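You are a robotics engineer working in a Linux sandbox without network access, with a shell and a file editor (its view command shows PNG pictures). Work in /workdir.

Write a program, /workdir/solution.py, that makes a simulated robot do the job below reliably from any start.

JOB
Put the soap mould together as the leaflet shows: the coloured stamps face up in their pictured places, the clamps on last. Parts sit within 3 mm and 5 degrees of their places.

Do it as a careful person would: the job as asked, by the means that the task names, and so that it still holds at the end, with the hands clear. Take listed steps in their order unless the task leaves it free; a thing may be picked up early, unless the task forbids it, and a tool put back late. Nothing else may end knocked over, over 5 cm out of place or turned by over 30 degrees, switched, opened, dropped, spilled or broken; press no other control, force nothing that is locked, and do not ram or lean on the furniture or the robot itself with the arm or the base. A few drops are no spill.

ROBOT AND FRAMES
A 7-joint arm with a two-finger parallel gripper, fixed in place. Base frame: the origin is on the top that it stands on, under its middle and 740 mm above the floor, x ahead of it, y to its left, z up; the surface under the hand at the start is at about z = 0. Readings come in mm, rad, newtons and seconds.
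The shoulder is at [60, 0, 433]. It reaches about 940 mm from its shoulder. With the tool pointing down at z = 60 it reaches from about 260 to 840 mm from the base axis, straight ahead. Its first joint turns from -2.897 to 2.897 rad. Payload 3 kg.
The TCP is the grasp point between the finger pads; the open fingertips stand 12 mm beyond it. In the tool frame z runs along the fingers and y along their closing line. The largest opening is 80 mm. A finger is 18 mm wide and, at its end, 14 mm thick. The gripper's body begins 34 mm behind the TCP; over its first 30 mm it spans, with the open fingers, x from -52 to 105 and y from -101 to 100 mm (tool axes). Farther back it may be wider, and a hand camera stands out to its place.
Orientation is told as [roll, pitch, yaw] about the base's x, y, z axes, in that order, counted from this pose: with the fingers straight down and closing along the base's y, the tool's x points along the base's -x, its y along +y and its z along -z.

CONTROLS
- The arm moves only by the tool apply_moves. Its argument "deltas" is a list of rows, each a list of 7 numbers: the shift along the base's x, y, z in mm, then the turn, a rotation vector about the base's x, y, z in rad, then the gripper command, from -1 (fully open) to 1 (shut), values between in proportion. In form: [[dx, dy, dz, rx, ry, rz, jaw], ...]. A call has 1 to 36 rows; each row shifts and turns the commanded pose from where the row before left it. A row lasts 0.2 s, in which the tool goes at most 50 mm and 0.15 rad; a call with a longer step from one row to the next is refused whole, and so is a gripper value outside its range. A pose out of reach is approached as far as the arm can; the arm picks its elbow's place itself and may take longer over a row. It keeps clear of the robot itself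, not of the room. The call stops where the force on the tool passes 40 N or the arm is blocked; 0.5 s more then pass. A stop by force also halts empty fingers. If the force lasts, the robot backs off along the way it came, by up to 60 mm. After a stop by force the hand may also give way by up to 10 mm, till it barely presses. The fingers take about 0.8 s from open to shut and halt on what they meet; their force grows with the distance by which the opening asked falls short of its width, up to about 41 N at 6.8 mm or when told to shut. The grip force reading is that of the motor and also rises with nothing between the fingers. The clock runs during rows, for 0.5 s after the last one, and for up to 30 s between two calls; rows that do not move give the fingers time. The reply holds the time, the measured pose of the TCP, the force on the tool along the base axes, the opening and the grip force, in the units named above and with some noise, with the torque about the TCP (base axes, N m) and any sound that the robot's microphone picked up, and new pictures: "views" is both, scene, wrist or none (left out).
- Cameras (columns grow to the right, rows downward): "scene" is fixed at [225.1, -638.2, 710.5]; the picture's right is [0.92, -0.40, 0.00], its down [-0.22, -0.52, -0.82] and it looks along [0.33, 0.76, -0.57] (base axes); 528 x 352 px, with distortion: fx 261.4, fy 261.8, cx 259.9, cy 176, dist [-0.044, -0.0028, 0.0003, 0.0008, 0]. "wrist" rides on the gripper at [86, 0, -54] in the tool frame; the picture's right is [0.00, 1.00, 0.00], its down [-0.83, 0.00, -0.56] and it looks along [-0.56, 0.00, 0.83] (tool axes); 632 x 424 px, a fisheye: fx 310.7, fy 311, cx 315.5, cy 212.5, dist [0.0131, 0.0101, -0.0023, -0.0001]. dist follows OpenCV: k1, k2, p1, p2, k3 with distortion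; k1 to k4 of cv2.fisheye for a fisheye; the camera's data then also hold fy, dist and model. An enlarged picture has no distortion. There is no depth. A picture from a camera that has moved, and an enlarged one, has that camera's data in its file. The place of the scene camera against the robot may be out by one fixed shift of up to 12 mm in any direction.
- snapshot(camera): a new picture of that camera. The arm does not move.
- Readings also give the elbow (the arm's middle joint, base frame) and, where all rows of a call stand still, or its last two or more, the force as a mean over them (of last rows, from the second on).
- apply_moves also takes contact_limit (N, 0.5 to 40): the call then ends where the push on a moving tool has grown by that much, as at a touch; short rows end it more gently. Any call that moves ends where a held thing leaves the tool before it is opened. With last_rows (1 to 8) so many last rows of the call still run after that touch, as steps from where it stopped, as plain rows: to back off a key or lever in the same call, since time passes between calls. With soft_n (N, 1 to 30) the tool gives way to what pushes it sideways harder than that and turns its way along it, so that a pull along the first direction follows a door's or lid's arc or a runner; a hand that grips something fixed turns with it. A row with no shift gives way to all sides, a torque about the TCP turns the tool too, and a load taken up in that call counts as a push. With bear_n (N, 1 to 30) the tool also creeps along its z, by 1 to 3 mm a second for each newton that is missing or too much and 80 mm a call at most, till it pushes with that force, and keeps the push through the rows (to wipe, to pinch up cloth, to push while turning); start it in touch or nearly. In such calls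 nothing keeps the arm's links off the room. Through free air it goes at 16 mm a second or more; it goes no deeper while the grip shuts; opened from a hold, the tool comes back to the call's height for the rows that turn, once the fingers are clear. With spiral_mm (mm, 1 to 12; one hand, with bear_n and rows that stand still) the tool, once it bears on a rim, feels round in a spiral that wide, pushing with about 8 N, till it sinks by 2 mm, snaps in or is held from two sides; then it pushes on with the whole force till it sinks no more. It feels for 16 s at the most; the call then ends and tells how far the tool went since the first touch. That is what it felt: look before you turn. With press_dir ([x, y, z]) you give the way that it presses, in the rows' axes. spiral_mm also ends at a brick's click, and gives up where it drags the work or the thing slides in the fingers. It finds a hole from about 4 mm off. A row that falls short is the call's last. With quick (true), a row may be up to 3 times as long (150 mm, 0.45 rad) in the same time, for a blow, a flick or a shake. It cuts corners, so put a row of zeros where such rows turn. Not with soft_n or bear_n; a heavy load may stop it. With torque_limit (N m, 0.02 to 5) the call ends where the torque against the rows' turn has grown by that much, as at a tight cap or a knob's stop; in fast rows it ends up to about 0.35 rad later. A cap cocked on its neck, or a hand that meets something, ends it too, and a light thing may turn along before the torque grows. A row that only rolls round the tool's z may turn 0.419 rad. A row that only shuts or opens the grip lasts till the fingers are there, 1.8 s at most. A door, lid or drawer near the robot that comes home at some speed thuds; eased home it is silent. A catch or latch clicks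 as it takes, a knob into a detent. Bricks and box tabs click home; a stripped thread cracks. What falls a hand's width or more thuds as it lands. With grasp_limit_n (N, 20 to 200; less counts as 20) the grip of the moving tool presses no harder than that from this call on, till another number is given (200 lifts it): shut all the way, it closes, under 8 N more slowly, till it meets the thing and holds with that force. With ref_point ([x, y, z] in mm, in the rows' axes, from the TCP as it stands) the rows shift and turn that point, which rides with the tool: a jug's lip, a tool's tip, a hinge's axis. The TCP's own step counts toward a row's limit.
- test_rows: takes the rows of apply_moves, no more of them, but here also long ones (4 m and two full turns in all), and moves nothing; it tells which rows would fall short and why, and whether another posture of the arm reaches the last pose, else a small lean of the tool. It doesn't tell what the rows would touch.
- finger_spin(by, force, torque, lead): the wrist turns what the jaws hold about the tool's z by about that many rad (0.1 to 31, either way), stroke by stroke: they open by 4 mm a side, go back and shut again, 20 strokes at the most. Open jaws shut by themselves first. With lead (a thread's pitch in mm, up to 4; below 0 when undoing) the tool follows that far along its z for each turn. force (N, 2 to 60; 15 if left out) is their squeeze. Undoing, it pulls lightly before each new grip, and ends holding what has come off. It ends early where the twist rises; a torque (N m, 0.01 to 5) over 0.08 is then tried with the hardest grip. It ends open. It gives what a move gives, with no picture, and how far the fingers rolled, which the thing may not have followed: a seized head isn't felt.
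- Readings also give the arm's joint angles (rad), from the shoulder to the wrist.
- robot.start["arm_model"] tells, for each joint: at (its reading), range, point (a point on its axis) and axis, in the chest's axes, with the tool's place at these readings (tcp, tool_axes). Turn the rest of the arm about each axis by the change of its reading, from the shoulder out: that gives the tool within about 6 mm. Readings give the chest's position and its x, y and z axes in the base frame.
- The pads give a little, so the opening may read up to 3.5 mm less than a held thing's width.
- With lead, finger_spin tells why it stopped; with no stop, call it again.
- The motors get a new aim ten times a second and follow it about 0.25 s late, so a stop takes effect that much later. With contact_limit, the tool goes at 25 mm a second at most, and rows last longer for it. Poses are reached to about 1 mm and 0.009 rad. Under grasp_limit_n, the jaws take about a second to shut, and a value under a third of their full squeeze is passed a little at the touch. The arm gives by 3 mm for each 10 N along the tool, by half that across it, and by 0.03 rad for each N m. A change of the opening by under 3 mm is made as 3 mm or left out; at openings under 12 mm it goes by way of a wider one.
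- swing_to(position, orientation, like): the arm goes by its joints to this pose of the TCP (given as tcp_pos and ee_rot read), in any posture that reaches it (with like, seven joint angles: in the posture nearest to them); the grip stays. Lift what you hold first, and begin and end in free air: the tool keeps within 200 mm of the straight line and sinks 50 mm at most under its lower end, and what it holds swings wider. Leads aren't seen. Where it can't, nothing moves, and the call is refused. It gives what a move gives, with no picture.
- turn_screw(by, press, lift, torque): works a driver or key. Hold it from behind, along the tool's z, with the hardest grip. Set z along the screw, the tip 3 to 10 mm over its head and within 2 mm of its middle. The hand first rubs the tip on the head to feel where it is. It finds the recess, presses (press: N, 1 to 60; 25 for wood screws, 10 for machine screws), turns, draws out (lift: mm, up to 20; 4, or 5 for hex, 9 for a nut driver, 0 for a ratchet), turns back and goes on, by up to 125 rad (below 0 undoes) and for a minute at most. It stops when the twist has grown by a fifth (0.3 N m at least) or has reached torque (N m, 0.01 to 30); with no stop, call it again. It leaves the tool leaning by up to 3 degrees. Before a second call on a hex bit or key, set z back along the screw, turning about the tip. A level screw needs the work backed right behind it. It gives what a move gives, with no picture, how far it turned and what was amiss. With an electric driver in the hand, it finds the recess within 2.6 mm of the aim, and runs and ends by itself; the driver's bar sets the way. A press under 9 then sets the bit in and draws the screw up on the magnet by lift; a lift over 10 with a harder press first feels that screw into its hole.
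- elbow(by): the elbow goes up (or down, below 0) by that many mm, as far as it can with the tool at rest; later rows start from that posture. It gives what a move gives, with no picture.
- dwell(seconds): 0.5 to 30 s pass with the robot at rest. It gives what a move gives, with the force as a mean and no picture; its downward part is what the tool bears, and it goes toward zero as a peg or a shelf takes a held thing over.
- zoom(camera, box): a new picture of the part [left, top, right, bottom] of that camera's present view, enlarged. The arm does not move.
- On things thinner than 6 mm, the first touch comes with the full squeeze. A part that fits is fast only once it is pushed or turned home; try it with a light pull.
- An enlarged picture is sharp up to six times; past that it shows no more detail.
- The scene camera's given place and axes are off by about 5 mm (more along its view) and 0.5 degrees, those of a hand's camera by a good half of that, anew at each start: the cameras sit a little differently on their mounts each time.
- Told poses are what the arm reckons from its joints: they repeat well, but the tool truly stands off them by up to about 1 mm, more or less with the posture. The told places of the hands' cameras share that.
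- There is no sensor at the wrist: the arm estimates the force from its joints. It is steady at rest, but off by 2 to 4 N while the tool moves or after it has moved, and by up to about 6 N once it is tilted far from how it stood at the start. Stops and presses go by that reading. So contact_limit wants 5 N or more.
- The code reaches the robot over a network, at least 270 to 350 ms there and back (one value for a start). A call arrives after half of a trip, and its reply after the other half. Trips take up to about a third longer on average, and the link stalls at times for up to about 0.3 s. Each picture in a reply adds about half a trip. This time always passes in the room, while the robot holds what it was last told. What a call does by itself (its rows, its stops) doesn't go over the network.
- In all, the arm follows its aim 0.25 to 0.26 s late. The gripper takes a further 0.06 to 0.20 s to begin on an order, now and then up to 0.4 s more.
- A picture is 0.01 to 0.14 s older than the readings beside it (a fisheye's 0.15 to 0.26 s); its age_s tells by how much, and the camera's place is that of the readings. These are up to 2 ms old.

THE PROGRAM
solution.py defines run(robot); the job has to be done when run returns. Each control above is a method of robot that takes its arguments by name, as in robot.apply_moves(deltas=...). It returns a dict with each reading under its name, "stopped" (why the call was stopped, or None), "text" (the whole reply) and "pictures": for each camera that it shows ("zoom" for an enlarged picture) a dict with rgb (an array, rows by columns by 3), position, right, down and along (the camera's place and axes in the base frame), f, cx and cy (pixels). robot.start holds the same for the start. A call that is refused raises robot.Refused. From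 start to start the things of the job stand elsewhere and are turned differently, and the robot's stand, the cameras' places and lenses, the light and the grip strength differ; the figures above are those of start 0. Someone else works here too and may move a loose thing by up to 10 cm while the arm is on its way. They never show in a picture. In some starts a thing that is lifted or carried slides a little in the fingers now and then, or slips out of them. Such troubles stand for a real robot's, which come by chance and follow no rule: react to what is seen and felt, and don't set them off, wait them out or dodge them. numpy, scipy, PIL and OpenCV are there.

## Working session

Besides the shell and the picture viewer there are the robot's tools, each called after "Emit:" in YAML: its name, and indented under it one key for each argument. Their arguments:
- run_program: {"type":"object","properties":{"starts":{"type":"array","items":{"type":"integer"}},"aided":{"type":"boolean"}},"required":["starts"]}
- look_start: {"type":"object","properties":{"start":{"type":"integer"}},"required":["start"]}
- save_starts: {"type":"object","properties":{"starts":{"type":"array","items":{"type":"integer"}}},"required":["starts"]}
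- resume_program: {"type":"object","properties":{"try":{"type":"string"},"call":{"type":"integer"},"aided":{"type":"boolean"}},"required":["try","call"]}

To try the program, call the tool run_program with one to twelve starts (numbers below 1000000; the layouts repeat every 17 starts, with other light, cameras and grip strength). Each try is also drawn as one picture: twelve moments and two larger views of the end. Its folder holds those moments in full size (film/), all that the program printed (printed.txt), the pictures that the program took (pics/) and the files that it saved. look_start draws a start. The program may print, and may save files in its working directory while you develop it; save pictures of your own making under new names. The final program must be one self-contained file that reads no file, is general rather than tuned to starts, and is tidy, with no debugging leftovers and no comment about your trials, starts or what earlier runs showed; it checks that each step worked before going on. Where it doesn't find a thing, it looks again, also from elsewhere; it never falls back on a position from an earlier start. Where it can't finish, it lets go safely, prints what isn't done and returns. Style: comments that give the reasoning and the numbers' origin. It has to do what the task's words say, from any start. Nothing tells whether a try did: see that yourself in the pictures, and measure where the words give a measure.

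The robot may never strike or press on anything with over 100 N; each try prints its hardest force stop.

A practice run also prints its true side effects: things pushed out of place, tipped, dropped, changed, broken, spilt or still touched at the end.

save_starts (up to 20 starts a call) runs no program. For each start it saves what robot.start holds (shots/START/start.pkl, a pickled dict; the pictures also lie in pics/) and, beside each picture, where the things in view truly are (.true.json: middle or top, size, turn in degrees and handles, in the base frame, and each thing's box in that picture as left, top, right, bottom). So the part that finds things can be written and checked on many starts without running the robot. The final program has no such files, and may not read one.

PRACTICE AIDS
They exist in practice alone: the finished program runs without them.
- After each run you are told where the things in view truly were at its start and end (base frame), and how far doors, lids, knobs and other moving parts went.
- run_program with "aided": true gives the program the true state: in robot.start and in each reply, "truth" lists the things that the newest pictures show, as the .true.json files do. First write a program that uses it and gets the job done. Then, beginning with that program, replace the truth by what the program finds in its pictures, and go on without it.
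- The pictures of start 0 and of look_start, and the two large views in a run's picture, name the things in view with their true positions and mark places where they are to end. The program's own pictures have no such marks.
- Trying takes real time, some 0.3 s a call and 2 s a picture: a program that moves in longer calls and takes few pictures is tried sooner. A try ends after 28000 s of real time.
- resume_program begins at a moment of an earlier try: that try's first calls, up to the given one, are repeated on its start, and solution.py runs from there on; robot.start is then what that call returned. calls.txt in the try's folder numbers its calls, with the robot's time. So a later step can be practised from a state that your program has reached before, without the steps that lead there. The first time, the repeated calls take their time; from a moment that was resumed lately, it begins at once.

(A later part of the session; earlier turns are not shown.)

```bash
cd /workdir && cat src/20_vision.py src/25_search.py
```

```text
# ---------------------------------------------------------------- pictures

class Camera:
    """How a camera truly sits against its told place, in its own axes."""

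    def __init__(self):
        self.offset = np.eye(4)
        self.table = None                        # the table's colour as this camera sees it


class View:
    """One picture, with the means to project into it."""

    def __init__(self, picture, camera, screen=None):
        self.camera, self.lens, self.rgb = camera, picture, picture['rgb']
        self.screen = screen or Boxes()          # parts of the robot that stand in the picture
        left, _, right = np.linalg.svd(np.array([picture[k] for k in ('right', 'down', 'along')], float).T)
        self.told = pose(picture['position'], left @ right)
        self.error = np.eye(4)                   # what the arm's reckoning is off by, for this picture
        # Logarithms make an edge in shade as strong as one in the light.
        self.log = np.log(cv2.GaussianBlur(self.rgb.astype(np.float32), (0, 0), 0.7) + 20)
        self.likeness = {}

    @property
    def frame(self):
        return self.told @ self.error @ self.camera.offset

    @property
    def eye(self):
        return self.frame[:3, 3]

    def project(self, points):
        """Pixel positions; points outside the lens's field get positions outside the picture."""
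        local = apply(inverse(self.frame), points)
        x, y, z = local[..., 0], local[..., 1], local[..., 2]
        model, k = self.lens.get('model'), self.lens.get('dist')
        side = np.hypot(x, y) + 1e-9
        if model == 'fisheye':
            angle = np.arctan2(side, z)
            square = np.minimum(angle, 1.3) ** 2
            scale = angle * (1 + square * (k[0] + square * (k[1] + square * (k[2] + square * k[3])))) / side
            scale = np.where(angle < 1.1, scale, 10 / side)     # the picture's corners are black
            x, y = x * scale, y * scale
        else:
            z = np.maximum(z, side / 3)
            x, y = x / z, y / z
            if model == 'radial':
                square = np.minimum(x * x + y * y, 2.5)
                scale = 1 + square * (k[0] + square * (k[1] + square * k[4]))
                x, y = (x * scale + 2 * k[2] * x * y + k[3] * (square + 2 * x * x),
                        y * scale + 2 * k[3] * x * y + k[2] * (square + 2 * y * y))
        # A plain picture's cx and cy count from its corner, an enlarged one's from its first pixel's middle.
        return np.stack([self.lens['f'] * x + self.lens['cx'],
                         self.lens.get('fy', self.lens['f']) * y + self.lens['cy']], -1) - (.5 if model else 0)

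    def holds(self, pixels, margin=2):
        height, width = self.rgb.shape[:2]
        return ((pixels > margin) & (pixels < np.array([width, height]) - 1 - margin)).all(-1)

    def shows(self, points, blockers):
        seen = self.holds(self.project(points))
        seen[seen] = ~(blockers + self.screen).hide(self.eye, points[seen])
        return seen


def sample(image, pixels):
    """Bilinear values of an image at an array of pixel positions."""
    flat = pixels.reshape(-1, 2).astype(np.float32)
    count = len(flat)
    rows = np.zeros((count // 1024 + 1, 1024, 2), np.float32)      # remap takes no very long rows
    rows.reshape(-1, 2)[:count] = flat
    values = cv2.remap(image, rows, None, cv2.INTER_LINEAR, borderMode=cv2.BORDER_REPLICATE)
    return values.reshape((-1,) + image.shape[2:])[:count].reshape(pixels.shape[:-1] + image.shape[2:])


# ---------------------------------------------------------------- fitting models to edges

EDGE_STEP = 0.5        # px between the samples of a profile across an edge
EDGE_FLOOR = 0.012     # log contrast per px that grain and wood figure reach by themselves


class EdgeProbe:
    """Contrast profiles across the edges that one view should show of one thing."""

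    def __init__(self, thing, view, blockers, reach, spacing=9):
        self.thing, self.view = thing, view
        self.count = 0
        points, along, edge = self._choose_points(blockers, spacing)
        if not len(points):
            return
        self.count, self.points, self.edge = len(points), points, edge
        world = apply(thing.pose, points)
        self.pixels = view.project(world)
        slopes = np.stack([view.project(world + .1 * axis) - self.pixels for axis in np.eye(3)], -1) / .1
        tangent = unit((slopes @ (along @ thing.pose[:3, :3].T)[..., None])[..., 0])
        self.normal = tangent[:, ::-1] * [1, -1]
        self.slope = (self.normal[:, None] @ slopes)[:, 0]           # px across the edge per mm
        self.scale = np.linalg.norm(self.slope, axis=1)
        span = math.ceil(min(60, max(3, reach * np.median(self.scale) + 1.5)) / EDGE_STEP)
        self.offsets = np.arange(-span, span + 1) * EDGE_STEP
        across = np.arange(-span - 2, span + 3) * EDGE_STEP
        grid = (self.pixels[:, None, None] + across[:, None, None] * self.normal[:, None, None]
                + np.linspace(-.4, .4, 5)[:, None] * spacing * tangent[:, None, None])
        profile = sample(view.log, grid).mean(2)
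        change = (profile[:, 4:] - profile[:, :-4]) / (4 * EDGE_STEP)
        # Wood on wood often differs in hue alone, so hue counts double.
        grey = change.mean(2, keepdims=True)
        self.contrast = np.sqrt(grey[..., 0] ** 2 + 4 * ((change - grey) ** 2).mean(2))
        # The points of one edge share their errors, so a long edge counts as a few only.
        self.share = 1 / np.sqrt(np.maximum(1, np.bincount(edge)[edge] / 3))

    def _choose_points(self, blockers, spacing):
        shape, frame, view = self.thing.shape, self.thing.pose, self.view
        eye = apply(inverse(frame), view.eye)
        start, end = shape.edge_ends[:, 0], shape.edge_ends[:, 1]
        length = np.linalg.norm(end - start, axis=1)
        direction = (end - start) / length[:, None]
        nearest = start + direction * np.clip(((eye - start) * direction).sum(1), 0, length)[:, None]
        step = np.maximum(np.linalg.norm(nearest - eye, axis=1), 40) * spacing / view.lens['f']
        counts = np.maximum(1, ((length - 2 * shape.rounding) / step).astype(int))
        edge = np.repeat(np.arange(len(counts)), counts)
        part = (np.arange(len(edge)) - (np.cumsum(counts) - counts)[edge] + .5) / counts[edge]
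        points = start[edge] + (end - start)[edge] * part[:, None]
        along, faces, sense = direction[edge], shape.edge_faces[edge], shape.edge_sense[edge]
        to_eye = unit(eye - points)
        facing = (faces @ to_eye[..., None])[..., 0]
        sideways = np.linalg.norm(np.cross(to_eye, along), axis=1)
        pixel_length = length[edge] * sideways * view.lens['f'] / np.linalg.norm(eye - points, axis=1)
        keep = (np.where(sense > 0, facing.max(1) > .05, facing.min(1) > .15)
                & (sideways > .25) & (pixel_length > .8 * spacing))
        # A rounded edge shows where the sight line grazes it, or else along its crown.
        crown = unit(faces.sum(1))
        graze = unit(np.cross(to_eye, along))
        graze *= np.sign((graze * crown).sum(1))[:, None]
        outward = np.where((facing.min(1) < .05)[:, None], graze, crown)
        clear = points + .4 * crown
        points = points + shape.rounding * (sense > 0)[:, None] * (outward - faces.sum(1))
        keep[keep] = view.holds(view.project(apply(frame, points[keep])), 5)
        keep[keep] = view.shows(apply(frame, clear[keep]), blockers + self.thing.boxes)
        return points[keep], along[keep], edge[keep]

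    def jacobian(self, frame, world):
        """Pixels across each edge per twist of a frame that carries the points."""
        slope = self.slope @ frame[:3, :3]
        return np.c_[slope, np.cross(apply(inverse(frame), world), slope)]

    def peaks(self, count=4):
        """Offsets and strengths (0 to 1) of the clearest steps in each profile."""
        before, middle, after = self.contrast[:, :-2], self.contrast[:, 1:-1], self.contrast[:, 2:]
        height = np.where((middle >= before) & (middle > after) & (middle > EDGE_FLOOR), middle, 0)
        best = np.argsort(-height, axis=1)[:, :count]
        fraction = (before - after) / (2 * np.minimum(before - 2 * middle + after, -1e-9))
        offset = self.offsets[1:-1][best] + EDGE_STEP * np.take_along_axis(fraction, best, 1).clip(-1, 1)
        height = np.take_along_axis(height, best, 1)
        # Sharpening rings a strong edge with weak ones; they count for little.
        return offset, height / (height + 2 * EDGE_FLOOR) * np.sqrt(height / (height[:, :1] + 1e-9))


class Unknown:
    """A pose that a fit may change, and how far (one sigma for each twist axis) it may be off."""

    def __init__(self, owner, field, sigma):
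        self.owner, self.field, self.sigma = owner, field, np.maximum(sigma, 1e-6)
        self.prior = self.value

    @property
    def value(self):
        return getattr(self.owner, self.field)

    def move(self, twist):
        setattr(self.owner, self.field, nudged(self.value, twist))


def fit(things, views, unknowns, others=(), reaches=(4, 1.5, .8)):
    """Moves the unknowns till the things' edges lie on those in the views.

    reaches: how far (mm) to search for the edges, round by round.  Returns the last probes.
    """
    index = {id(unknown.owner): 6 * n for n, unknown in enumerate(unknowns)}
    stiffness = np.concatenate([unknown.sigma for unknown in unknowns]) ** -2.0
    probes = []
    for reach in reaches:
        probes = []
        for thing in things:
            blockers = boxes_of(t for t in (*things, *others) if t is not thing)
            probes += [EdgeProbe(thing, view, blockers, reach) for view in views]
        probes = [probe for probe in probes if probe.count]
        if not probes:
            break
        rows = []
        for probe in probes:
            world, view = apply(probe.thing.pose, probe.points), probe.view
            block = np.zeros((probe.count, len(stiffness)))
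            moving = [(thing, thing.pose, 1) for thing in (probe.thing, probe.thing.carrier) if thing]
            for owner, frame, sign in moving + [(view.camera, view.frame, -1), (view, view.told @ view.error, -1)]:
                if id(owner) in index:
                    block[:, index[id(owner)]:index[id(owner)] + 6] = sign * probe.jacobian(frame, world)
            rows.append(block)
        jacobian = np.concatenate(rows)
        offset, strength = (np.concatenate(part) for part in zip(*(probe.peaks() for probe in probes)))
        scale = np.concatenate([probe.scale for probe in probes])
        share = np.concatenate([probe.share for probe in probes])
        noise = np.hypot(.35, .12 * scale)             # px: the picture's and the model's own error
        drift = np.concatenate([twist_between(unknown.prior, unknown.value) for unknown in unknowns])
        twist = np.zeros(len(stiffness))
        # The gate narrows step by step, so that each point settles on the step that agrees with the rest.
        for gate in np.geomspace(reach / 2, reach / 12, 10):
            width = np.hypot(gate * scale, noise)[:, None]
            miss = offset - (jacobian @ twist)[:, None]
            belief = strength * np.exp(-.5 * (miss / width) ** 2)
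            best = belief.argmax(1)[:, None]
            weight = np.take_along_axis(belief, best, 1)[:, 0] * share / noise ** 2
            target = np.take_along_axis(offset, best, 1)[:, 0]
            twist = np.linalg.solve(jacobian.T @ (weight[:, None] * jacobian) + np.diag(stiffness),
                                    jacobian.T @ (weight * target) - stiffness * drift)
        for n, unknown in enumerate(unknowns):
            unknown.move(twist[6 * n:6 * n + 6])
        miss = offset - (jacobian @ twist)[:, None]
        agreed = (strength * (abs(miss) < 2.5 * noise[:, None])).max(1)
        best = (strength * np.exp(-.5 * (miss / (2 * noise[:, None])) ** 2)).argmax(1)[:, None]
        bounds = np.cumsum([probe.count for probe in probes])[:-1]
        for probe, part, left in zip(probes, np.split(agreed, bounds),
                                     np.split(np.take_along_axis(miss, best, 1)[:, 0], bounds)):
            probe.agreed, probe.miss = part, left
    return probes


# ---------------------------------------------------------------- finding things

# A colour is (log red - log green, log green - log blue, log green).  Counted from the table's
# colour it hardly depends on the light or the camera.  For each material: middle and spread.
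MATERIALS = {
    'table': ((0, 0, -.1), (.02, .035, .35)),
    'wood': ((.15, .02, -.4), (.03, .045, .3)),
    'rest': ((.08, -.03, -.7), (.025, .04, .25)),
    'dark': ((.07, -.1, -.9), (.03, .05, .25)),
    'white': ((-.1, -.26, -.05), (.04, .07, .35)),
    'pink': ((.3, -.46, -.25), (.1, .08, .35)),
    'orange': ((.35, .23, -.3), (.06, .11, .35)),
    'yellow': ((0, .48, .1), (.04, .16, .35)),
    'green': ((-.48, -.02, 0), (.12, .08, .35)),
    'purple': ((.07, -.74, -.5), (.06, .12, .35)),
    'blue': ((-.45, -.64, -.3), (.12, .1, .35)),
}
MOTIF_CONTRAST = .07   # half of what the faintest motif shows against its face
CELL = 2.0             # mm: the grid of the maps, about a pixel as seen from the survey's height


def colours_of(log):
    return np.stack([log[..., 0] - log[..., 1], log[..., 1] - log[..., 2], log[..., 1]], -1)


def table_colour(views):
    """The commonest warm colour in the pictures; floor, walls and paper are greyer than that."""
    colours = np.concatenate([colours_of(view.log[::4, ::4]).reshape(-1, 3) for view in views])
    colours = colours[colours[:, 1] > .23]
    counts, reds, greens = np.histogram2d(colours[:, 0], colours[:, 1], 60, [(-.15, .45), (.2, .8)])
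    i, j = np.unravel_index(cv2.GaussianBlur(counts, (0, 0), 1.5).argmax(), counts.shape)
    near = np.hypot(colours[:, 0] - reds[i] - .005, colours[:, 1] - greens[j] - .005) < .04
    return np.median(colours[near], 0)


def likeness(view, material):
    """For each pixel, how well the material explains it against the material that does so best."""
    if not view.likeness:
        colours = colours_of(view.log) - view.camera.table
        misfit = {name: (((colours - np.float32(middle)) / np.float32(spread)) ** 2).sum(-1)
                  for name, (middle, spread) in MATERIALS.items()}
        least = np.minimum(np.min(list(misfit.values()), 0), 12)     # beyond 3.5 sigma it is none of them
        view.likeness = {name: np.exp(.5 * (least - value)) for name, value in misfit.items()}
    return view.likeness[material]


class Area:
    """A level grid over a rectangle of the room."""

    def __init__(self, low, high):
        self.low = np.array(low, float)
        self.xy = np.stack(np.meshgrid(*[np.arange(a, b, CELL) for a, b in zip(low, high)], indexing='ij'), -1)

    def belief(self, views, material, height, blockers=Boxes()):
        """How much of the material the views see over each cell at this height; NaN where none looks."""
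        shape = self.xy.shape[:2]
        # Projecting every eighth cell is enough: the rest follows by interpolation.
        coarse = [math.ceil(n / 8) + 2 for n in shape]
        axes = [low + (np.arange(n) * 8 - 4.5) * CELL for low, n in zip(self.low, coarse)]
        points = np.stack(np.meshgrid(*axes, [height], indexing='ij'), -1)[:, :, 0]

        def fine(values):
            return cv2.resize(np.float32(values), None, fx=8, fy=8)[8:8 + shape[0], 8:8 + shape[1]]

        total, weights = np.zeros(shape, np.float32), np.zeros(shape, np.float32)
        for view in views:
            seen = view.shows(points.reshape(-1, 3), blockers + STAND + FOOT).reshape(coarse)
            if seen.any():
                sharpness = view.lens['f'] / np.linalg.norm(points - view.eye, axis=-1)
                weight = (fine(seen) > .7) * fine(sharpness ** 3)
                total += weight * cv2.remap(likeness(view, material), fine(view.project(points)), None, cv2.INTER_LINEAR)
                weights += weight
        return np.divide(total, weights, out=np.full(shape, np.nan, np.float32), where=weights > 0)

    def mask(self, corners):
        """1 within the convex outline of the corners."""
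        result = np.zeros(self.xy.shape[:2], np.uint8)
        return cv2.fillConvexPoly(result, cv2.convexHull(np.int32((corners[:, 1::-1] - self.low[::-1]) / CELL)), 1)

    def rectangles(self, belief, length, width, count):
        """The likeliest rectangles of the material with none of it round them, as (x, y, yaw, score)."""
        known = np.nan_to_num(belief, nan=.3)
        stride = int(np.clip(width / CELL / 3, 1, 8))
        places = self.low + np.argwhere(cv2.blur(known, (stride, stride))[::stride, ::stride] > .4) * stride * CELL
        if not len(places):
            return []

        def scores(centres, yaw, slack):
            """Belief just inside the outline less that just outside; slack is how far off the outline may be."""
            along, across = np.linspace(-.5, .5, 12), np.linspace(-.5, .5, 2 + int(min(width // 20, 6)))
            long, wide = length - 2 * slack, max(width - 2 * slack, 0)
            groups = (([(u * long, v * wide) for u in along for v in across], .8),
                      ([(s * long / 2, v * wide) for s in (-1, 1) for v in across], .2),
                      ([(u * long, s * (width / 2 + slack + 2)) for u in along for s in (-1, 1)], -.4),
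                      ([(s * (length / 2 + slack + 2), v * wide) for s in (-1, 1) for v in across], -.3))
            points = np.concatenate([group for group, _ in groups]) @ turn(2, yaw)[:2, :2].T
            weights = np.concatenate([np.full(len(group), share / len(group)) for group, share in groups])
            return sample(known, ((centres[:, None] + points - self.low) / CELL)[..., ::-1]) @ weights

        places, yaw_step = places[::len(places) // 4000 + 1], min(6 * DEG, max(width, 8) / length * .8)
        yaws = np.arange(0, math.pi, yaw_step)
        table = np.array([scores(places, yaw, 2 + stride * CELL / 2) for yaw in yaws])
        best, found = table.max(0), []
        while len(found) < count and best.max() > .25:
            place, yaw = places[best.argmax()], yaws[table[:, best.argmax()].argmax()]
            offset = abs((places - place) @ turn(2, yaw)[:2, :2])
            best[(offset[:, 0] < length * .4) & (offset[:, 1] < max(width * .6, 12))] = 0
            for scale in (1, .5, .25):
                step = scale * max(stride * CELL / 2, 3)
                near = place + step * np.array(list(itertools.product(range(-2, 3), repeat=2)))
                turned = yaw + scale * yaw_step * np.linspace(-1, 1, 5)
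                local = np.array([scores(near, angle, 2 + step / 2) for angle in turned])
                i, j = np.unravel_index(local.argmax(), local.shape)
                place, yaw = near[j], turned[i]
            found.append((*place, yaw, local.max()))
        return found


def best_views(thing, views, others, count):
    """The views that show most of the thing most sharply."""
    corners = apply(thing.pose, thing.shape.points[::5] * 1.02)
    blockers = boxes_of(other for other in others if other.kind == 'leaflet') + STAND + FOOT
    worth = [view.shows(corners, blockers).mean() * view.lens['f'] / np.linalg.norm(view.eye - thing.pose[:3, 3])
             for view in views]
    return [views[n] for n in np.argsort(worth)[::-1][:count] if worth[n] > .3 * max(worth)]


def evidence(thing, views, others, probes):
    """Shares (0 to 1) of the thing's visible edges that were found, and of its faces that have its colour."""
    probes = [probe for probe in probes if probe.thing is thing]
    if sum(probe.count for probe in probes) < 8:
        return 0.0, 0.0
    agreed = np.concatenate([probe.agreed for probe in probes])
    # Each direction of edges has a say of its own: else the long ones would outvote a plank's ends.
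    direction = np.concatenate([abs(np.diff(thing.shape.edge_ends[probe.edge], axis=1)[:, 0]).argmax(1) for probe in probes])
    share = np.concatenate([probe.share for probe in probes])
    edges = np.average(agreed, weights=share / np.sqrt(np.bincount(direction, share)[direction] + 3))
    points = apply(thing.pose, thing.shape.points)
    normals = thing.shape.normals @ thing.pose[:3, :3].T
    blockers = boxes_of(other for other in others if other is not thing) + STAND + FOOT
    values, weights = [0.0], [1e-6]
    for view in views:
        facing = (unit(view.eye - points) * normals).sum(1)
        seen = facing > .15
        seen[seen] = view.shows(points[seen], blockers)
        values += list(sample(likeness(view, thing.material), view.project(points[seen])))
        weights += list(facing[seen])
    return edges, np.average(values, weights=weights)


def length_agrees(thing, views, others):
    """From 0 to 1: whether the colour along the top reaches both ends of the thing and stops there."""
    half, up = thing.shape.size / 2, np.argmax(abs(thing.pose[2, :3]))
    if up == 0:
        return 1.0
    blockers, result = boxes_of(other for other in others if other is not thing) + STAND + FOOT, 1.0
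    for sign in (-1, 1):
        points = np.zeros((6, 3))
        points[:, 0] = sign * (half[0] + np.array([-7, -5, -3, 4, 6, 8]))
        points[:, up] = np.sign(thing.pose[2, up]) * half[up]
        points = apply(thing.pose, points)
        steps = []
        for view in views:
            if view.shows(points + [0, 0, 1], blockers).all():
                values = sample(likeness(view, thing.material), view.project(points))
                # Seen from beyond this end, its end face lies behind the outer points.
                behind = thing.hull.hide(view.eye, view.eye + 2 * (points[3:] - view.eye))
                steps.append(values[:3].mean() * (1 - (values[3:] * ~behind).mean()))
        result *= .6 + .4 * (np.mean(steps) if steps else .5)
    return result


def level_unknown(thing, shift, spin, lift=.5, tilt=.003):
    """Lets a thing slide and turn on what it stands on, and hardly rise or tilt."""
    up = abs(thing.pose[2, :3]) > .7
    return Unknown(thing, 'local', np.r_[np.where(up, lift, shift), np.where(up, spin, tilt)])




def paleness(stamp, view, points):
    """The raised motif is paler than the stamp's face, in light and shade alike."""
    on_top = np.c_[points, np.full(len(points), np.sign(stamp.pose[2, 2]) * stamp.shape.size[2] / 2)]
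    values = sample(view.log, view.project(apply(stamp.pose, on_top)))
    return values.min(1) - values.max(1)


def turn_to_motif(stamp, view):
    """Turns the model of a flat-lying stamp so that its motif is where the picture shows it."""
    field = np.array(list(itertools.product(np.arange(-20, 21), np.arange(-12, 13))))
    plain = np.percentile(paleness(stamp, view, field), [40, 94])
    face_up = plain[1] - plain[0] > MOTIF_CONTRAST
    if face_up != (stamp.pose[2, 2] > 0):
        stamp.pose = stamp.pose @ pose(rotation=turn(0, math.pi))
    if face_up and stamp.colour in MOTIF_MARKS:
        marks = np.array([(x + dx, s * y) for x, y in MOTIF_MARKS[stamp.colour] for s in (-1, 1) for dx in (-1, 0, 1)])
        if paleness(stamp, view, marks).mean() < paleness(stamp, view, -marks).mean():
            stamp.pose = stamp.pose @ pose(rotation=turn(2, math.pi))
```

```bash
cd /workdir && cat src/27_room.py src/30_arm.py
```

```text
# ---------------------------------------------------------------- the room

STAMP_COLOURS = ('pink', 'orange', 'yellow', 'green', 'purple', 'blue')
WANTED = ([('stamp', colour) for colour in STAMP_COLOURS] + [('long divider', None)]
          + [(kind, None) for kind in ('side', 'short divider', 'end', 'clamp') for _ in range(2)])
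LOOK_ALIKES = (('long divider', 'short divider'), ('side', 'end'))
HALF_TURNS = [np.eye(3)] + [turn(axis, math.pi) for axis in range(3)]
FOUND = .2             # the least product of the two shares of evidence for a thing to count as seen


def weigh(thing, views, others, reaches, unknown):
    """Fits a supposed thing to the views and returns how well it is borne out."""
    edges, colour = evidence(thing, views, others, fit([thing], views, [unknown], others, reaches))
    return edges * colour


def reconsider(part, view, others):
    """Fits a part anew to a close view: shifted along itself, turned over, and as its like of another length.

    Returns the best of these, as a new thing, with its score.
    """
    def best_of(trials, reaches):
        scores = [weigh(trial, [view], others, reaches, level_unknown(trial, 5, .04, 3, .05))
                  * length_agrees(trial, [view], others) for trial in trials]
        return trials[np.argmax(scores)], max(scores)

    kinds = next((pair for pair in LOOK_ALIKES if part.kind in pair), [part.kind])
    trials = []
    for kind in kinds:
        slack = abs(SHAPES[kind].size[0] - part.shape.size[0]) / 2 or 10
        trials += [Thing(kind, nudged(part.pose, [x, 0, 0, 0, 0, 0]), part.colour) for x in (0, -slack, slack)]
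    best, score = best_of(trials, (10, 5, 2.5, 1.2))
    if best.kind == 'stamp':
        return best, score
    return best_of([Thing(best.kind, best.pose @ pose(rotation=half)) for half in HALF_TURNS], (3, 1.5, 1))


def corners_of(shape, margin=0.0):
    return np.array(list(itertools.product((-.5, .5), repeat=3))) * (shape.size + 2 * margin)


def calibrate(base, views, others):
    """Finds how the camera truly sits, from views of the base with the hand turned in different ways.

    The mount is off by several mm, more than the base's edges lie apart.  So the base is first
    found in each view by itself, and the mount that makes those places agree starts the joint fit.
    """
    camera, corners, sightings = views[0].camera, corners_of(base.shape), []
    for view in views:
        trials = [Thing('base', nudged(base.pose, [x, y, 0, 0, 0, 0])) for x, y in ((0, 0), (6, 6), (-6, 6), (6, -6), (-6, -6))]
        scores = [weigh(trial, [view], others, (10, 5, 2.5, 1.2), Unknown(trial, 'local', [8, 8, 8, .01, .01, .01]))
                  for trial in trials]
        sightings.append((view.told, apply(inverse(view.frame) @ trials[np.argmax(scores)].pose, corners)))
    mount_sigma = np.array([3, 3, 4, .007, .007, .007])
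    x0, y0, yaw0 = *base.pose[:2, 3], yaw_of(base.pose)

    def poses(values):
        x, y, yaw = values[6:]
        return nudged(np.eye(4), values[:6] * mount_sigma), pose((x0 + x, y0 + y, 12), turn(2, yaw0 + yaw * DEG))

    def misses(values):
        mount, place = poses(values)
        return np.r_[np.ravel([apply(told @ mount, seen) - apply(place, corners) for told, seen in sightings]), values[:6]]

    mount = Unknown(camera, 'offset', mount_sigma)
    camera.offset, base.pose = poses(least_squares(misses, np.zeros(9), loss='soft_l1').x)
    place = level_unknown(base, 10, .02, .05, .0005)
    errors = [Unknown(view, 'error', [.3, .3, .3, .0007, .0007, .0007]) for view in views]
    return evidence(base, views, others, fit([base], views, [mount, place] + errors, others, (2, 1.2, .8)))[0]


class Room:
    """What is known of the table and the things on it."""

    def __init__(self):
        self.things = []
        self.outline = None
        self.walls = Boxes()

    def all(self, kind):
        return [thing for thing in self.things if thing.kind == kind]

    def loose(self, kind, colour=None):
        return [thing for thing in self.all(kind) if thing.colour == colour and thing.carrier is None]

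    def without(self, *things):
        return [thing for thing in self.things if thing not in things]

    @property
    def missing(self):
        left = list(WANTED)
        for thing in self.things:
            if (thing.kind, thing.colour) in left:
                left.remove((thing.kind, thing.colour))
        return left

    def inside(self, point):
        """How far a point lies within the table's edge."""
        return cv2.pointPolygonTest(self.outline, (float(point[0]), float(point[1])), True)

    def find_table(self, views):
        area = Area(SHOULDER[:2] - 1100, SHOULDER[:2] + 1100)
        top = np.uint8(np.nan_to_num(area.belief(views, 'table', 0)) > .4)
        count, labels = cv2.connectedComponents(cv2.morphologyEx(top, cv2.MORPH_OPEN, np.ones((7, 7))))
        near = np.linalg.norm(area.xy - SHOULDER[:2], axis=-1) < 450
        ours = 1 + np.bincount(labels[near], minlength=count + 1)[1:].argmax()
        self.outline = cv2.approxPolyDP(cv2.convexHull(np.float32(area.xy[labels == ours])), 8, True)
        # Any edge that is too far off for the robot to stand at may have a wall just behind it.
        corners = self.outline[:, 0].astype(float)
        self.walls = Boxes()
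        for a, b in zip(corners, np.roll(corners, -1, 0)):
            frame = pose([*(a + b) / 2, 0], turn(2, math.atan2(*(b - a)[::-1])))
            if apply(inverse(frame), SHOULDER)[1] > 450:
                reach = np.linalg.norm(b - a) / 2
                self.walls += Boxes.spanning((-reach, reach, -200, -15, -100, 1500)).at(frame)

    def area(self):
        corners = self.outline[:, 0]
        return Area(np.maximum(corners.min(0) - 20, SHOULDER[:2] - 1050), np.minimum(corners.max(0) + 20, SHOULDER[:2] + 1050))

    def find_leaflet(self, views):
        """Its foot is the near edge of the one large white patch on the table."""
        area = self.area()
        on_table = cv2.erode(area.mask(self.outline[:, 0]), np.ones((21, 21))) > 0
        white = np.where(on_table, area.belief(views, 'white', 10), np.nan)
        white = cv2.morphologyEx(np.nan_to_num(white, nan=.35), cv2.MORPH_CLOSE, np.ones((25, 25)))
        best = FOUND
        for x, y, yaw, _ in area.rectangles(white, 425, 40, 5):
            if math.cos(yaw + math.pi / 2 - polar((x, y))[1]) < 0:
                yaw += math.pi
            leaflet = Thing('leaflet', pose((x, y, 0), turn(2, yaw)) @ pose((0, -20, 0)) @ LEAFLET_LEAN)
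            score = weigh(leaflet, best_views(leaflet, views, [], 4), [], (20, 10, 5),
                          Unknown(leaflet, 'local', [15, 15, 8, .01, .03, .05]))
            if score > best:
                best, self.things = score, self.without(*self.all('leaflet')) + [leaflet]

    def find_base(self, views):
        """Returns the base's pose, or None."""
        area, others = self.area(), self.all('leaflet')
        belief = area.belief(views, 'wood', 22, boxes_of(self.all('leaflet')))
        # Closing fills the dark grooves and the label.
        belief = cv2.morphologyEx(np.nan_to_num(belief, nan=.6), cv2.MORPH_CLOSE, np.ones((11, 11)))
        best, found = FOUND, None
        for (x, y, yaw, _), half in itertools.product(area.rectangles(belief, 280, 217, 2), (0, math.pi)):
            base = Thing('base', pose((x, y, 12), turn(2, yaw + half)))
            score = weigh(base, best_views(base, views, others, 4), others, (8, 4, 2), level_unknown(base, 6, .03))
            if score > best:
                best, found = score, base.pose
        return found

    def find_rests(self, views, area):
        """A rest is largely hidden by what stands in it, so those parts suggest where it is, too."""
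        belief = area.belief(views, 'rest', 20, boxes_of(self.all('leaflet')))
        for kind, slots in SLOTS.items():
            if self.all(kind):
                continue
            frames = [pose((x, y, 10), turn(2, yaw + quarter * math.pi / 2))
                      for x, y, yaw, _ in area.rectangles(belief, SHAPES[kind].size[1], 100, 2) for quarter in (1, 3)]
            for part in self.loose(kind.replace('rest', 'divider')):
                frames += [pose((*part.pose[:2, 3], 10), turn(2, yaw_of(part.pose) + half * math.pi)) @ pose((0, -y, 0))
                           for y, thickness in slots if thickness == 4 for half in (0, 1)]
            trials = []
            for frame in frames:
                rest = Thing(kind, frame)
                score = weigh(rest, best_views(rest, views, self.things, 3), self.things, (10, 4, 2),
                              level_unknown(rest, 10, .04))
                if rest.boxes.gap(boxes_of(self.things)) > -5:
                    trials.append((score, rest))
            score, rest = max(trials, key=lambda trial: trial[0], default=(0, None))
            if score > FOUND / 2:
                self.things.append(rest)

    def find_parts(self, views, area, floors, ways):
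        """Looks for the missing parts on floors of these heights, with these of their axes pointing up."""
        trials, missing = [], self.missing
        for (kind, colour), floor, up in itertools.product(dict.fromkeys(missing), floors, ways):
            rotation = (turn(1, -math.pi / 2), turn(0, math.pi / 2), np.eye(3))[up]
            extent = abs(rotation) @ SHAPES[kind].size
            belief = self._footprints(views, area, colour or MATERIAL_OF[kind], floor, extent[2])
            for x, y, yaw, outline in area.rectangles(belief, max(extent[:2]), min(extent[:2]),
                                                      missing.count((kind, colour)) + 2):
                yaw += math.pi / 2 * (extent[1] > extent[0])
                part = Thing(kind, pose((x, y, floor + extent[2] / 2), turn(2, yaw) @ rotation), colour)
                if self.inside((x, y)) > -10:
                    chosen = best_views(part, views, self.things, 3)
                    score = weigh(part, chosen, self.things, (10, 5, 2.5, 1.5), level_unknown(part, 6, .03, 4, .02))
                    trials.append((score * outline * length_agrees(part, chosen, self.things), score, part))
        for _, score, part in sorted(trials, key=lambda trial: -trial[0]):
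            if score > FOUND and (part.kind, part.colour) in self.missing and part.hull.gap(boxes_of(self.things)) > -4:
                self.things.append(part)

    def forget_what_has_gone(self, view):
        """Drops the loose things that the view ought to show and does not."""
        for thing in [t for t in self.things if t.carrier is None and t.kind not in ('base', 'leaflet')]:
            others = self.without(thing)
            points = apply(thing.pose, thing.shape.points * 1.02)
            points = points[points[:, 2] > points[:, 2].max() - 3]
            if (view.shows(points, boxes_of(others) + STAND + FOOT).mean() > .6
                    and np.linalg.norm(view.eye - thing.pose[:3, 3]) < 420):
                trial = Thing(thing.kind, thing.pose, thing.colour)
                if weigh(trial, [view], others, (8, 4, 2), level_unknown(trial, 5, .03, 3, .02)) < FOUND / 3:
                    self.things.remove(thing)

    def _footprints(self, views, area, material, floor, height):
        """Belief that a column of the material stands on each cell, where no known thing does."""
        blockers = boxes_of(self.all('leaflet'))
        belief = area.belief(views, material, floor + height - 2, blockers)
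        if height > 20:
            # Seen aslant, a face looks like more top; but only the true top has the material below it, too.
            belief *= .5 + .5 * np.nan_to_num(area.belief(views, material, floor + height * .35, blockers), nan=1)
        for thing in self.things:
            corners = apply(thing.pose, corners_of(thing.shape, 2))
            if corners[:, 2].max() > floor + height or (thing.kind == 'base' and floor < 12):
                belief[area.mask(corners) > 0] = 0
        return belief


# ---------------------------------------------------------------- the arm

TOOL_DOWN = np.diag([-1.0, 1.0, -1.0])     # the tool's axes at roll = pitch = yaw = 0
FULL_OPENING = 80.0
SHOULDER = np.array([60.0, 0.0, 433.0])
JOINT_MARGIN = 0.04                        # rad kept from every joint's stop


def tool_pose(position, yaw, pitch=0.0, roll=0.0):
    """At pitch 0 the camera looks along the yaw and 56 degrees down; more pitch steepens its view."""
    return pose(position, turn(2, yaw) @ turn(1, pitch) @ turn(0, roll) @ TOOL_DOWN)


def between(start, end, step=40.0, turn_step=.14):
    """Evenly spaced poses on the straight way, the start left out."""
    shift = end[:3, 3] - start[:3, 3]
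    spin = to_rotvec(end[:3, :3] @ start[:3, :3].T)
    count = max(1, math.ceil(np.linalg.norm(shift) / step), math.ceil(np.linalg.norm(spin) / turn_step))
    return [pose(start[:3, 3] + shift * part, from_rotvec(spin * part) @ start[:3, :3])
            for part in np.arange(1, count + 1) / count]


def polar(position):
    """Distance and bearing from the first joint's axis."""
    x, y = position[0] - SHOULDER[0], position[1] - SHOULDER[1]
    return math.hypot(x, y), math.atan2(y, x)


def from_polar(radius, bearing, height):
    return np.array([SHOULDER[0] + radius * math.cos(bearing), SHOULDER[1] + radius * math.sin(bearing), height])


class Kinematics:
    """The arm's model, to choose postures and to tell what is within reach."""

    def __init__(self, start):
        model = start['arm_model']
        chest = pose(start['chest position'], np.array(start['chest axes']).T)
        self.at, self.range = np.array(model['at']), np.array(model['range'])
        self.points = apply(chest, model['point'])
        self.axes = unit(np.array(model['axis']) @ chest[:3, :3].T)
        left, _, right = np.linalg.svd(np.array(model['tool_axes']).T)
        self.tool = chest @ pose(model['tcp'], left @ right)

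    def forward(self, joints):
        """The tool's pose, and a point on each joint's axis with that axis."""
        frame, points, axes = np.eye(4), [], []
        for point, axis, angle in zip(self.points, self.axes, joints - self.at):
            points.append(frame[:3, :3] @ point + frame[:3, 3])
            axes.append(frame[:3, :3] @ axis)
            rotation = from_rotvec(axis * angle)
            frame = frame @ pose(point - rotation @ point, rotation)
        return frame @ self.tool, np.array(points), np.array(axes)

    def solve(self, tool, guess=None):
        """Joint angles for the pose with the elbow up, or None if it is out of reach."""
        if guess is None:
            bearing = polar(apply(tool, [0, 0, -200]))[1]
            heading = tool[:3, 1]
            twist = wrap(math.atan2(-heading[0], heading[1]) - bearing - 45 * DEG) + 45 * DEG
            guess = [bearing, .4, 0, 2.0, 0, .8, -twist]
        joints = np.array(guess, float)
        low, high = self.range.T + [[JOINT_MARGIN], [-JOINT_MARGIN]]
        for _ in range(40):
            now, points, axes = self.forward(joints)
            # 200 mm is the tool's length: it makes turns comparable with shifts.
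            miss = np.r_[tool[:3, 3] - now[:3, 3], 200 * to_rotvec(tool[:3, :3] @ now[:3, :3].T)]
            if np.linalg.norm(miss) < .5:
                return joints
            slope = np.c_[np.cross(axes, now[:3, 3] - points), 200 * axes].T
            # The third and fifth joints take the arm out of its upright plane: they are used sparingly.
            ease = np.array([1, 1, .1, 1, .3, 1, 1])
            for _ in range(2):
                step = ease * (slope.T @ np.linalg.solve((slope * ease) @ slope.T + 30 * np.eye(6), miss))
                ease[((joints <= low) & (step < 0)) | ((joints >= high) & (step > 0))] = 0
            moved = np.clip(joints + step * min(1, .5 / abs(step).max()), low, high)
            if abs(moved - joints).max() < 2e-4:
                break
            joints = moved
        return None


class Arm:
    """Moves the tool through absolute poses and keeps the latest readings."""

    def __init__(self, robot):
        self.robot = robot
        self.model = Kinematics(robot.start)
        self.opening = FULL_OPENING          # as asked; the reading is self.width
        self._note(robot.start)
        self.aim = self.pose

    def _note(self, reply):
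        self.reply = reply
        self.pose = pose(reply['tcp_pos'], Rotation.from_euler('xyz', reply['ee_rot']).as_matrix() @ TOOL_DOWN)
        self.width = reply['width']
        self.force = np.array(reply.get('mean force', reply['ft_force']))
        self.joints = np.array(reply['joint angles'])

    def _rows(self, poses, start):
        jaw = 1 - 2 * self.opening / FULL_OPENING
        return [[*map(float, b[:3, 3] - a[:3, 3]), *map(float, to_rotvec(b[:3, :3] @ a[:3, :3].T)), float(jaw)]
                for a, b in zip([start] + poses, poses)]

    def follow(self, poses, **options):
        """Goes through the poses, one a row.  Returns why it was stopped, or None."""
        for first in range(0, len(poses), 36):
            chunk = poses[first:first + 36]
            self._note(self.robot.apply_moves(deltas=self._rows(chunk, self.aim), **options))
            self.aim = chunk[-1]
            miss = twist_between(self.aim, self.pose)
            short = np.linalg.norm(miss[:3]) > 6 or np.linalg.norm(miss[3:]) > 3 * DEG
            why = self.reply['stopped'] or (short and 'the arm fell short')
            if why:
                self.aim = self.pose
                return why
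        return None

    def move(self, *targets, step=25.0, **options):
        """Straight from each pose to the next, `step` mm a row."""
        return self.follow([row for a, b in zip((self.aim,) + targets, targets) for row in between(a, b, step)], **options)

    def swing(self, target, joints):
        angles = Rotation.from_matrix(target[:3, :3] @ TOOL_DOWN).as_euler('xyz')
        self._note(self.robot.swing_to(position=target[:3, 3].tolist(), orientation=angles.tolist(),
                                       like=joints.tolist()))
        self.aim = self.pose if self.reply['stopped'] else target
        return self.reply['stopped']

    def set_opening(self, opening, **options):
        self.opening = float(np.clip(opening, 0, FULL_OPENING))
        return self.follow([self.aim] * 3, **options)
```

```bash
cd /workdir && cat src/40_plan.py src/50_work.py
```

```text
# ---------------------------------------------------------------- planning grips and ways

TRAVEL_Z = 175.0               # a held part then passes well over the mould and the rests, which are under 80 mm high
ROOM_TO_TAKE, ROOM_TO_LEAVE = 9.0, 2.5      # mm between each open finger and the part; seated stamps stand 20 mm apart


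def hand_boxes(opening):
    return finger_boxes(opening) + HAND_BODY + CAMERA_BOX


def lowest(boxes):
    return (boxes.centre[:, 2] - (abs(boxes.axes[:, 2]) * boxes.half).sum(1)).min()


def highest(boxes):
    return (boxes.centre[:, 2] + (abs(boxes.axes[:, 2]) * boxes.half).sum(1)).max()


class Grip:
    """The tool's pose in a part's frame, the width between the pads, and how deep they reach over the part."""

    def __init__(self, tool, width, bite):
        self.tool, self.width, self.bite = tool, width, bite


@functools.lru_cache(None)
def grips_for(kind):
    """All grips, their tool poses and how awkward each is.  The fingers come over any face, leaning about their closing line."""
    size, grips, costs, axes = SHAPES[kind].size, [], [], np.eye(3)
    for close, over in itertools.permutations(range(3), 2):
        if size[close] > FULL_OPENING - 2 * ROOM_TO_TAKE:
            continue
        along = 3 - close - over
        most = max(size[along] / 2 - 8, 0)
        offsets = [s * d for d in (0, 10, 20, 35, 55, 75, 100) if d <= most for s in ((1, -1) if d else (1,))]
        bites = [d for d in (3.2, 5, 6, 10, 14, 20) if d < size[over] and (d > 4 or size[over] < 5)]
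        for face, side, lean, offset, bite in itertools.product(
                (1, -1), (1, -1), np.arange(-40, 41, 10) * DEG, offsets, bites):
            z, y = -face * axes[over], side * axes[close]
            x = np.cross(y, z)
            reach = 12 * math.cos(lean) + 9 * abs(math.sin(lean))        # from the TCP to the pad's deepest corner
            tool = pose(offset * axes[along] - (size[over] / 2 - bite + reach) * z - 6 * math.sin(lean) * x,
                        np.c_[x, y, z] @ turn(1, lean))
            # Its weight twists a part out of a grip that is off its middle, shallow or on a pad's corner.
            cost = (abs(offset) / (8 + .2 * most)) ** 1.3 + 12 / bite + (lean / (25 * DEG)) ** 2 + size[close] / 30
            # Only the near end shows how far along itself a plain plank sits in the fingers.
            if kind not in ('stamp', 'side') and abs(apply(tool, CAMERA_BOX.centre[0])[0]) < size[0] / 2 + 17:
                cost += 3
            grips.append(Grip(tool, size[close], bite))
            costs.append(cost)
    return grips, np.array([grip.tool for grip in grips]), np.array(costs)


class Way:
    """Tool poses from a working pose out into free air, and the arm's posture at the last."""

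    def __init__(self, poses, joints):
        self.poses, self.joints = poses, joints


class Target:
    """Where a part is to go: into a place of the mould, or (without one) on to the table."""

    def __init__(self, frame, place=None):
        self.pose, self.place = frame, place
        self.depth, self.guided = (place.depth, place.guided) if place else (0, 0)


class Plan:
    def __init__(self, part, grip, target, fetch, cost):
        self.part, self.grip, self.target, self.fetch, self.cost = part, grip, target, fetch, cost


class Planner:
    def __init__(self, model, room, mount):
        self.model, self.room, self.mount = model, room, mount      # mount: the camera in the tool's frame

    def obstacles(self, *left_out):
        return boxes_of(self.room.without(*left_out)) + STAND + FOOT + self.room.walls

    @staticmethod
    def fits(hand, tool, obstacles, margin):
        placed = hand.at(tool)
        return lowest(placed) > .6 and placed.gap(obstacles, margin + 1) > margin

    def way_out(self, tool, hand, load, rise, obstacles, margin):
        """Rises by at least `rise`, then goes on to the travel height: upright if it can, else aslant."""
        joints = self.model.solve(tool)
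        if joints is None:
            return None
        bearing = polar(tool[:3, 3])[1]
        outward, ahead = np.array([math.cos(bearing), math.sin(bearing), 0]), np.array([1., 0, 0])
        hang = tool[2, 3] - lowest((hand + load).at(tool))
        climb = np.array([0, 0, max(TRAVEL_Z, hang + 125, tool[2, 3] + rise + 20) - tool[2, 3]])
        for first, aside, level in ((rise + 20, 0 * ahead, 0), (rise + 20, 70 * outward, 0), (rise, 70 * outward, 0),
                                    (rise, 140 * outward, 0), (rise, 110 * ahead, 0), (rise, -70 * outward, 0),
                                    (rise, 110 * ahead, .6), (rise, 110 * outward, .6)):
            up = np.array([0, 0, min(first, climb[2] - 10)])
            poses = [tool] + [shifted(tool, offset) for offset in [up] + [up + level * aside] * (level > 0) + [climb + aside]]
            steps = [p for a, b in zip(poses, poses[1:]) for p in between(a, b, 20)]
            if not all(self.fits(hand, p, obstacles, margin) for p in steps):
                continue
            if not all(load.at(p).gap(obstacles, 1) > .5 for p in steps if p[2, 3] - tool[2, 3] >= rise):
                continue
            posture = joints
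            for step in steps[1::2] + poses[-1:]:
                posture = None if posture is None else self.model.solve(step, posture)
            if posture is not None:
                plain = self.model.solve(poses[-1])
                return Way(poses, plain if plain is not None and abs(plain[6] - posture[6]) < 2 else posture)
        return None

    def bring(self, part, grip, target, obstacles):
        """The way out from the target, along which the part is brought."""
        hand = hand_boxes(grip.width + 2 * ROOM_TO_LEAVE)
        tool, margin = shifted(target.pose @ grip.tool, [0, 0, target.guided]), .5 if target.place else 10
        if not self.fits(hand, tool, obstacles, margin):
            return None
        return self.way_out(tool, hand, part.shape.boxes.at(inverse(grip.tool)),
                            max(target.depth + 8 - target.guided, grip.bite + 5), obstacles, margin)

    def plan(self, part, targets, refused=(), effort=40):
        """The handiest grip that takes the part from where it is to one of the targets, or None."""
        grips, tools, costs = grips_for(part.kind)
        obstacles, rise, ranked = self.obstacles(part), self.rise_for(part), []
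        for n, target in enumerate(targets):
            ends = [frame @ tools for frame in (part.pose, target.pose)]
            # The tool points down more than sideways, and its fingers close about level.
            good = np.all([(end[:, 2, 2] < -.3) & (abs(end[:, 2, 1]) < .5) for end in ends], 0)
            total = costs + sum(self._strain(end) for end in ends)
            for grip in refused:        # grips like one that has failed come last
                total += 4 * (abs(tools - grip.tool) < [.2, .2, .2, 12]).all((1, 2))
            ranked += [(total[k], k, n) for k in np.flatnonzero(good)]
        ranked.sort()
        hopeless = set()
        for loss, margin in ((0, 5), (2, 2.5), (4, 1)):
            fetches, tried = {}, 0
            for cost, k, n in ranked:
                grip, target = grips[k], targets[n]
                if (k, n) in hopeless or fetches.get(k, True) is None:
                    continue
                hand, tool = hand_boxes(grip.width + 2 * ROOM_TO_TAKE), part.pose @ grip.tool
                if (not self.fits(hand, tool, obstacles, margin) or self.model.solve(tool) is None
                        or part.shape.hull.at(inverse(grip.tool)).gap(HAND_BODY + CAMERA_BOX, 6) < 5):
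                    fetches[k] = None
                elif not self.bring(part, grip, target, obstacles):
                    hopeless.add((k, n))
                else:
                    fetches[k] = self.way_out(tool, hand, part.shape.boxes.at(inverse(grip.tool)),
                                              max(rise, grip.bite + 5), obstacles, margin)
                    if fetches[k]:
                        return Plan(part, grip, target, fetches[k], cost + loss)
                    tried += 1
                    if tried > effort:
                        break
        return None

    def free_spots(self, part, rotations):
        """Targets on the emptiest handy patch of the table, for the part turned in these ways."""
        obstacles = self.obstacles(part)
        need = max(part.shape.size[0] / 2 + 30, 125)

        def worth(spot):
            gap = min(Boxes([*spot[:2], 40], np.eye(3), [1, 1, 60]).gap(obstacles, need), self.room.inside(spot))
            return gap - abs(polar(spot)[0] - 480) / 20 - np.linalg.norm(spot[:2] - part.pose[:2, 3]) / 100

        spot = max((from_polar(radius, bearing * DEG, 0) for radius in range(330, 700, 45) for bearing in range(-110, 111, 5)),
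                   key=worth)
        return [Target(pose(spot + [0, 0, abs(rotation[2]) @ part.shape.size / 2],
                            turn(2, polar(spot)[1] + quarter * math.pi / 2) @ rotation))
                for rotation in rotations for quarter in range(4)]

    def vantage(self, points, height, twists):
        """A reachable tool pose and posture from which the camera sees the points from about this height."""
        middle = points.mean(0)
        radius, bearing = polar(middle)
        obstacles, screens = self.obstacles(), boxes_of(self.room.all('leaflet')) + STAND + FOOT
        trials = []
        for (rank, twist), pitch, out, back, up in itertools.product(
                enumerate(twists), (25, 12, 38, 0, -15), (0, 60, -60, 120, -120, 200, -200), (0, 50, 100), (0, 60, 140)):
            tool = tool_pose((0, 0, 0), bearing + twist * DEG, pitch * DEG)
            eye = (from_polar(radius + out, bearing, middle[2] + height + up)
                   - turn(2, bearing + twist * DEG) @ [back, 0, 0])
            tool[:3, 3] = eye - tool[:3, :3] @ self.mount[:3, 3]
            x, y, z = apply(inverse(tool @ self.mount), points).T
            # The picture reaches 39 degrees up; from 15 degrees down the fingers are in it.
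            seen = (abs(np.arctan2(x, z)) < 50 * DEG) & (abs(np.arctan2(y, z) + 10 * DEG) < 26 * DEG)
            cost = np.linalg.norm(eye - middle) / 40 + 12 * (1 - seen.mean()) + .5 * rank + abs(pitch - 20) / 60
            trials.append((cost + self._strain(tool[None])[0] / 2, tool, eye))
        best = None
        for cost, tool, eye in sorted(trials, key=lambda trial: trial[0])[:400]:
            if best and cost > best[0]:
                break
            cost += 12 * screens.hide(eye, points).mean()
            body = hand_boxes(FULL_OPENING).at(tool)
            if (not best or cost < best[0]) and lowest(body) > 125 and body.gap(obstacles, 31) > 30:
                joints = self.model.solve(tool)
                if joints is not None and abs(joints[2]) < .5:
                    best = cost, tool, joints
        return best and best[1:]

    def swing_is_clear(self, start, end, body, obstacles):
        """Follows the straight way between two postures."""
        for part in np.linspace(0, 1, 3 + int(abs(end - start).max() / .08))[1:-1]:
            placed = body.at(self.model.forward(start + part * (end - start))[0])
            if lowest(placed) < 95 or placed.gap(obstacles, 13) < 12:
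                return False
        return True

    @staticmethod
    def _strain(tools):
        """What it costs the arm to hold the tool so: it likes its wrist 300 to 730 mm out, and the last joint off its stops."""
        wrist = tools[:, :2, 3] - 250 * tools[:, :2, 2] - SHOULDER[:2]
        radius = np.linalg.norm(wrist, axis=1)
        twist = wrap(np.arctan2(-tools[:, 0, 1], tools[:, 1, 1]) - np.arctan2(wrist[:, 1], wrist[:, 0]) - 45 * DEG)
        return (np.maximum(0, 300 - radius) / 25 + np.maximum(0, radius - 730) / 15
                + np.maximum(0, abs(twist) - 145 * DEG) / (10 * DEG) + 3 * (1 + tools[:, 2, 2]))

    def rise_for(self, part):
        """How far the part must go straight up to be clear of what it stands in or beside."""
        near = [thing for thing in self.room.without(part) if thing.kind != 'leaflet' and part.hull.gap(thing.hull, 9) < 4]
        return max([0] + [highest(thing.hull) - lowest(part.hull) for thing in near]) + 6


# ---------------------------------------------------------------- the hand and its eye

TOUCH = 9.0            # N: above the force reading's own wander, and too little to harm anything
HOVER = 7.0            # mm between a held part and its seat's rim while both are measured
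SURE = .3              # the least score for a part seen from close by


class Trouble(Exception):
    """A step did not work out; the part is tried afresh."""


class Hand:
    """Looks, travels and keeps track of what the fingers hold."""

    def __init__(self, robot):
        self.robot, self.arm = robot, Arm(robot)
        self.camera, self.room = Camera(), Room()
        mount = inverse(self.arm.pose) @ View(robot.start['pictures']['wrist'], self.camera).told
        self.planner = Planner(self.arm.model, self.room, mount)
        self.held, self.grip = None, None
        self.way = None                  # the way out, while the hand is down among the things
        self.last_seen = {}              # by a part's name, where it was before it got lost

    def _view(self, picture):
        return View(picture, self.camera, (finger_boxes(self.arm.width).grown(2.5) + HAND_BODY).at(self.arm.pose))

    def look(self):
        return self._view(self.robot.snapshot(camera='wrist')['pictures']['wrist'])

    def enlarge(self, view, points):
        """An enlarged picture of the part of the view that holds these points, by six times at most."""
        height, width = view.rgb.shape[:2]
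        pixels = view.project(points)
        half = np.clip(np.ptp(pixels, axis=0).max() / 2 + 14, width / 12, height / 2 - 1)
        middle = np.clip((pixels.min(0) + pixels.max(0)) / 2, half, np.array([width, height]) - half)
        box = [int(value) for value in (*(middle - half), *(middle + half))]
        return self._view(self.robot.zoom(camera='wrist', box=box)['pictures']['zoom'])

    def look_at(self, points, height, twists=(0, 180, 90, -90)):
        vantage = self.planner.vantage(points, height, twists)
        if not vantage:
            raise Trouble('no place to look from')
        self.travel(*vantage)
        return self.look()

    def body(self):
        hand = hand_boxes(self.arm.width)
        return hand + self.held.shape.hull.at(self.held.local) if self.held else hand

    def travel(self, target, joints):
        """Swings to a pose in free air: directly, or else by way of higher ones."""
        def aloft(tool):
            radius, bearing = polar(tool[:3, 3])
            high = pose(from_polar(np.clip(radius, 400, 600), bearing, 420), tool[:3, :3])
            return high, self.arm.model.solve(high)

        self.withdraw()
        obstacles = self.planner.obstacles(self.held)
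        here, there = aloft(self.arm.pose), aloft(target)
        for via in ([], [there], [here], [here, there]):
            stops = via + [(target, joints)]
            postures = [self.arm.joints] + [posture for _, posture in stops]
            if all(posture is not None for posture in postures) and all(
                    self.planner.swing_is_clear(a, b, self.body(), obstacles) for a, b in zip(postures, postures[1:])):
                try:
                    for stop in stops:
                        self.check(self.arm.swing(*stop))
                    return
                except self.robot.Refused as refusal:
                    LOG('  refused', refusal)
                    continue
        raise Trouble('no clear way')

    def check(self, stopped=None):
        """Raises the trouble, if the last move was stopped or has lost what the fingers held."""
        if self.held and self.arm.width < self.grip.width - min(4, self.grip.width / 2):
            part, self.held = self.held, None
            self.forget(part)
            raise Trouble(f'the {part.name} slipped out')
        if stopped:
            raise Trouble(stopped)

    def forget(self, part):
        self.last_seen[part.name] = part.pose[:3, 3]
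        self.room.things = self.room.without(part)

    def descend(self, way):
        """Comes down a way from free air to its last corner, slowly once the fingers are near the things."""
        self.travel(way.poses[-1], way.joints)
        self.way = way
        self.check(self.arm.move(*way.poses[-2:0:-1], step=14))

    def withdraw(self):
        """Goes straight up from wherever the hand is, and on along the way out."""
        way, self.way = self.way, None
        if way:
            rise = way.poses[1][2, 3] - self.arm.aim[2, 3]
            if rise > 1:
                self.check(self.arm.move(shifted(self.arm.aim, [0, 0, rise]), step=9))
            self.check(self.arm.move(*way.poses[2:]))

    def settle_on(self, target):
        """The arm ignores turns under half a degree, so it comes to the pose from a wider turn and from above."""
        aside = pose(target[:3, 3] + [0, 0, 4], turn(2, 1.5 * DEG) @ target[:3, :3])
        self.check(self.arm.move(aside, aside, target, target, step=12))
```

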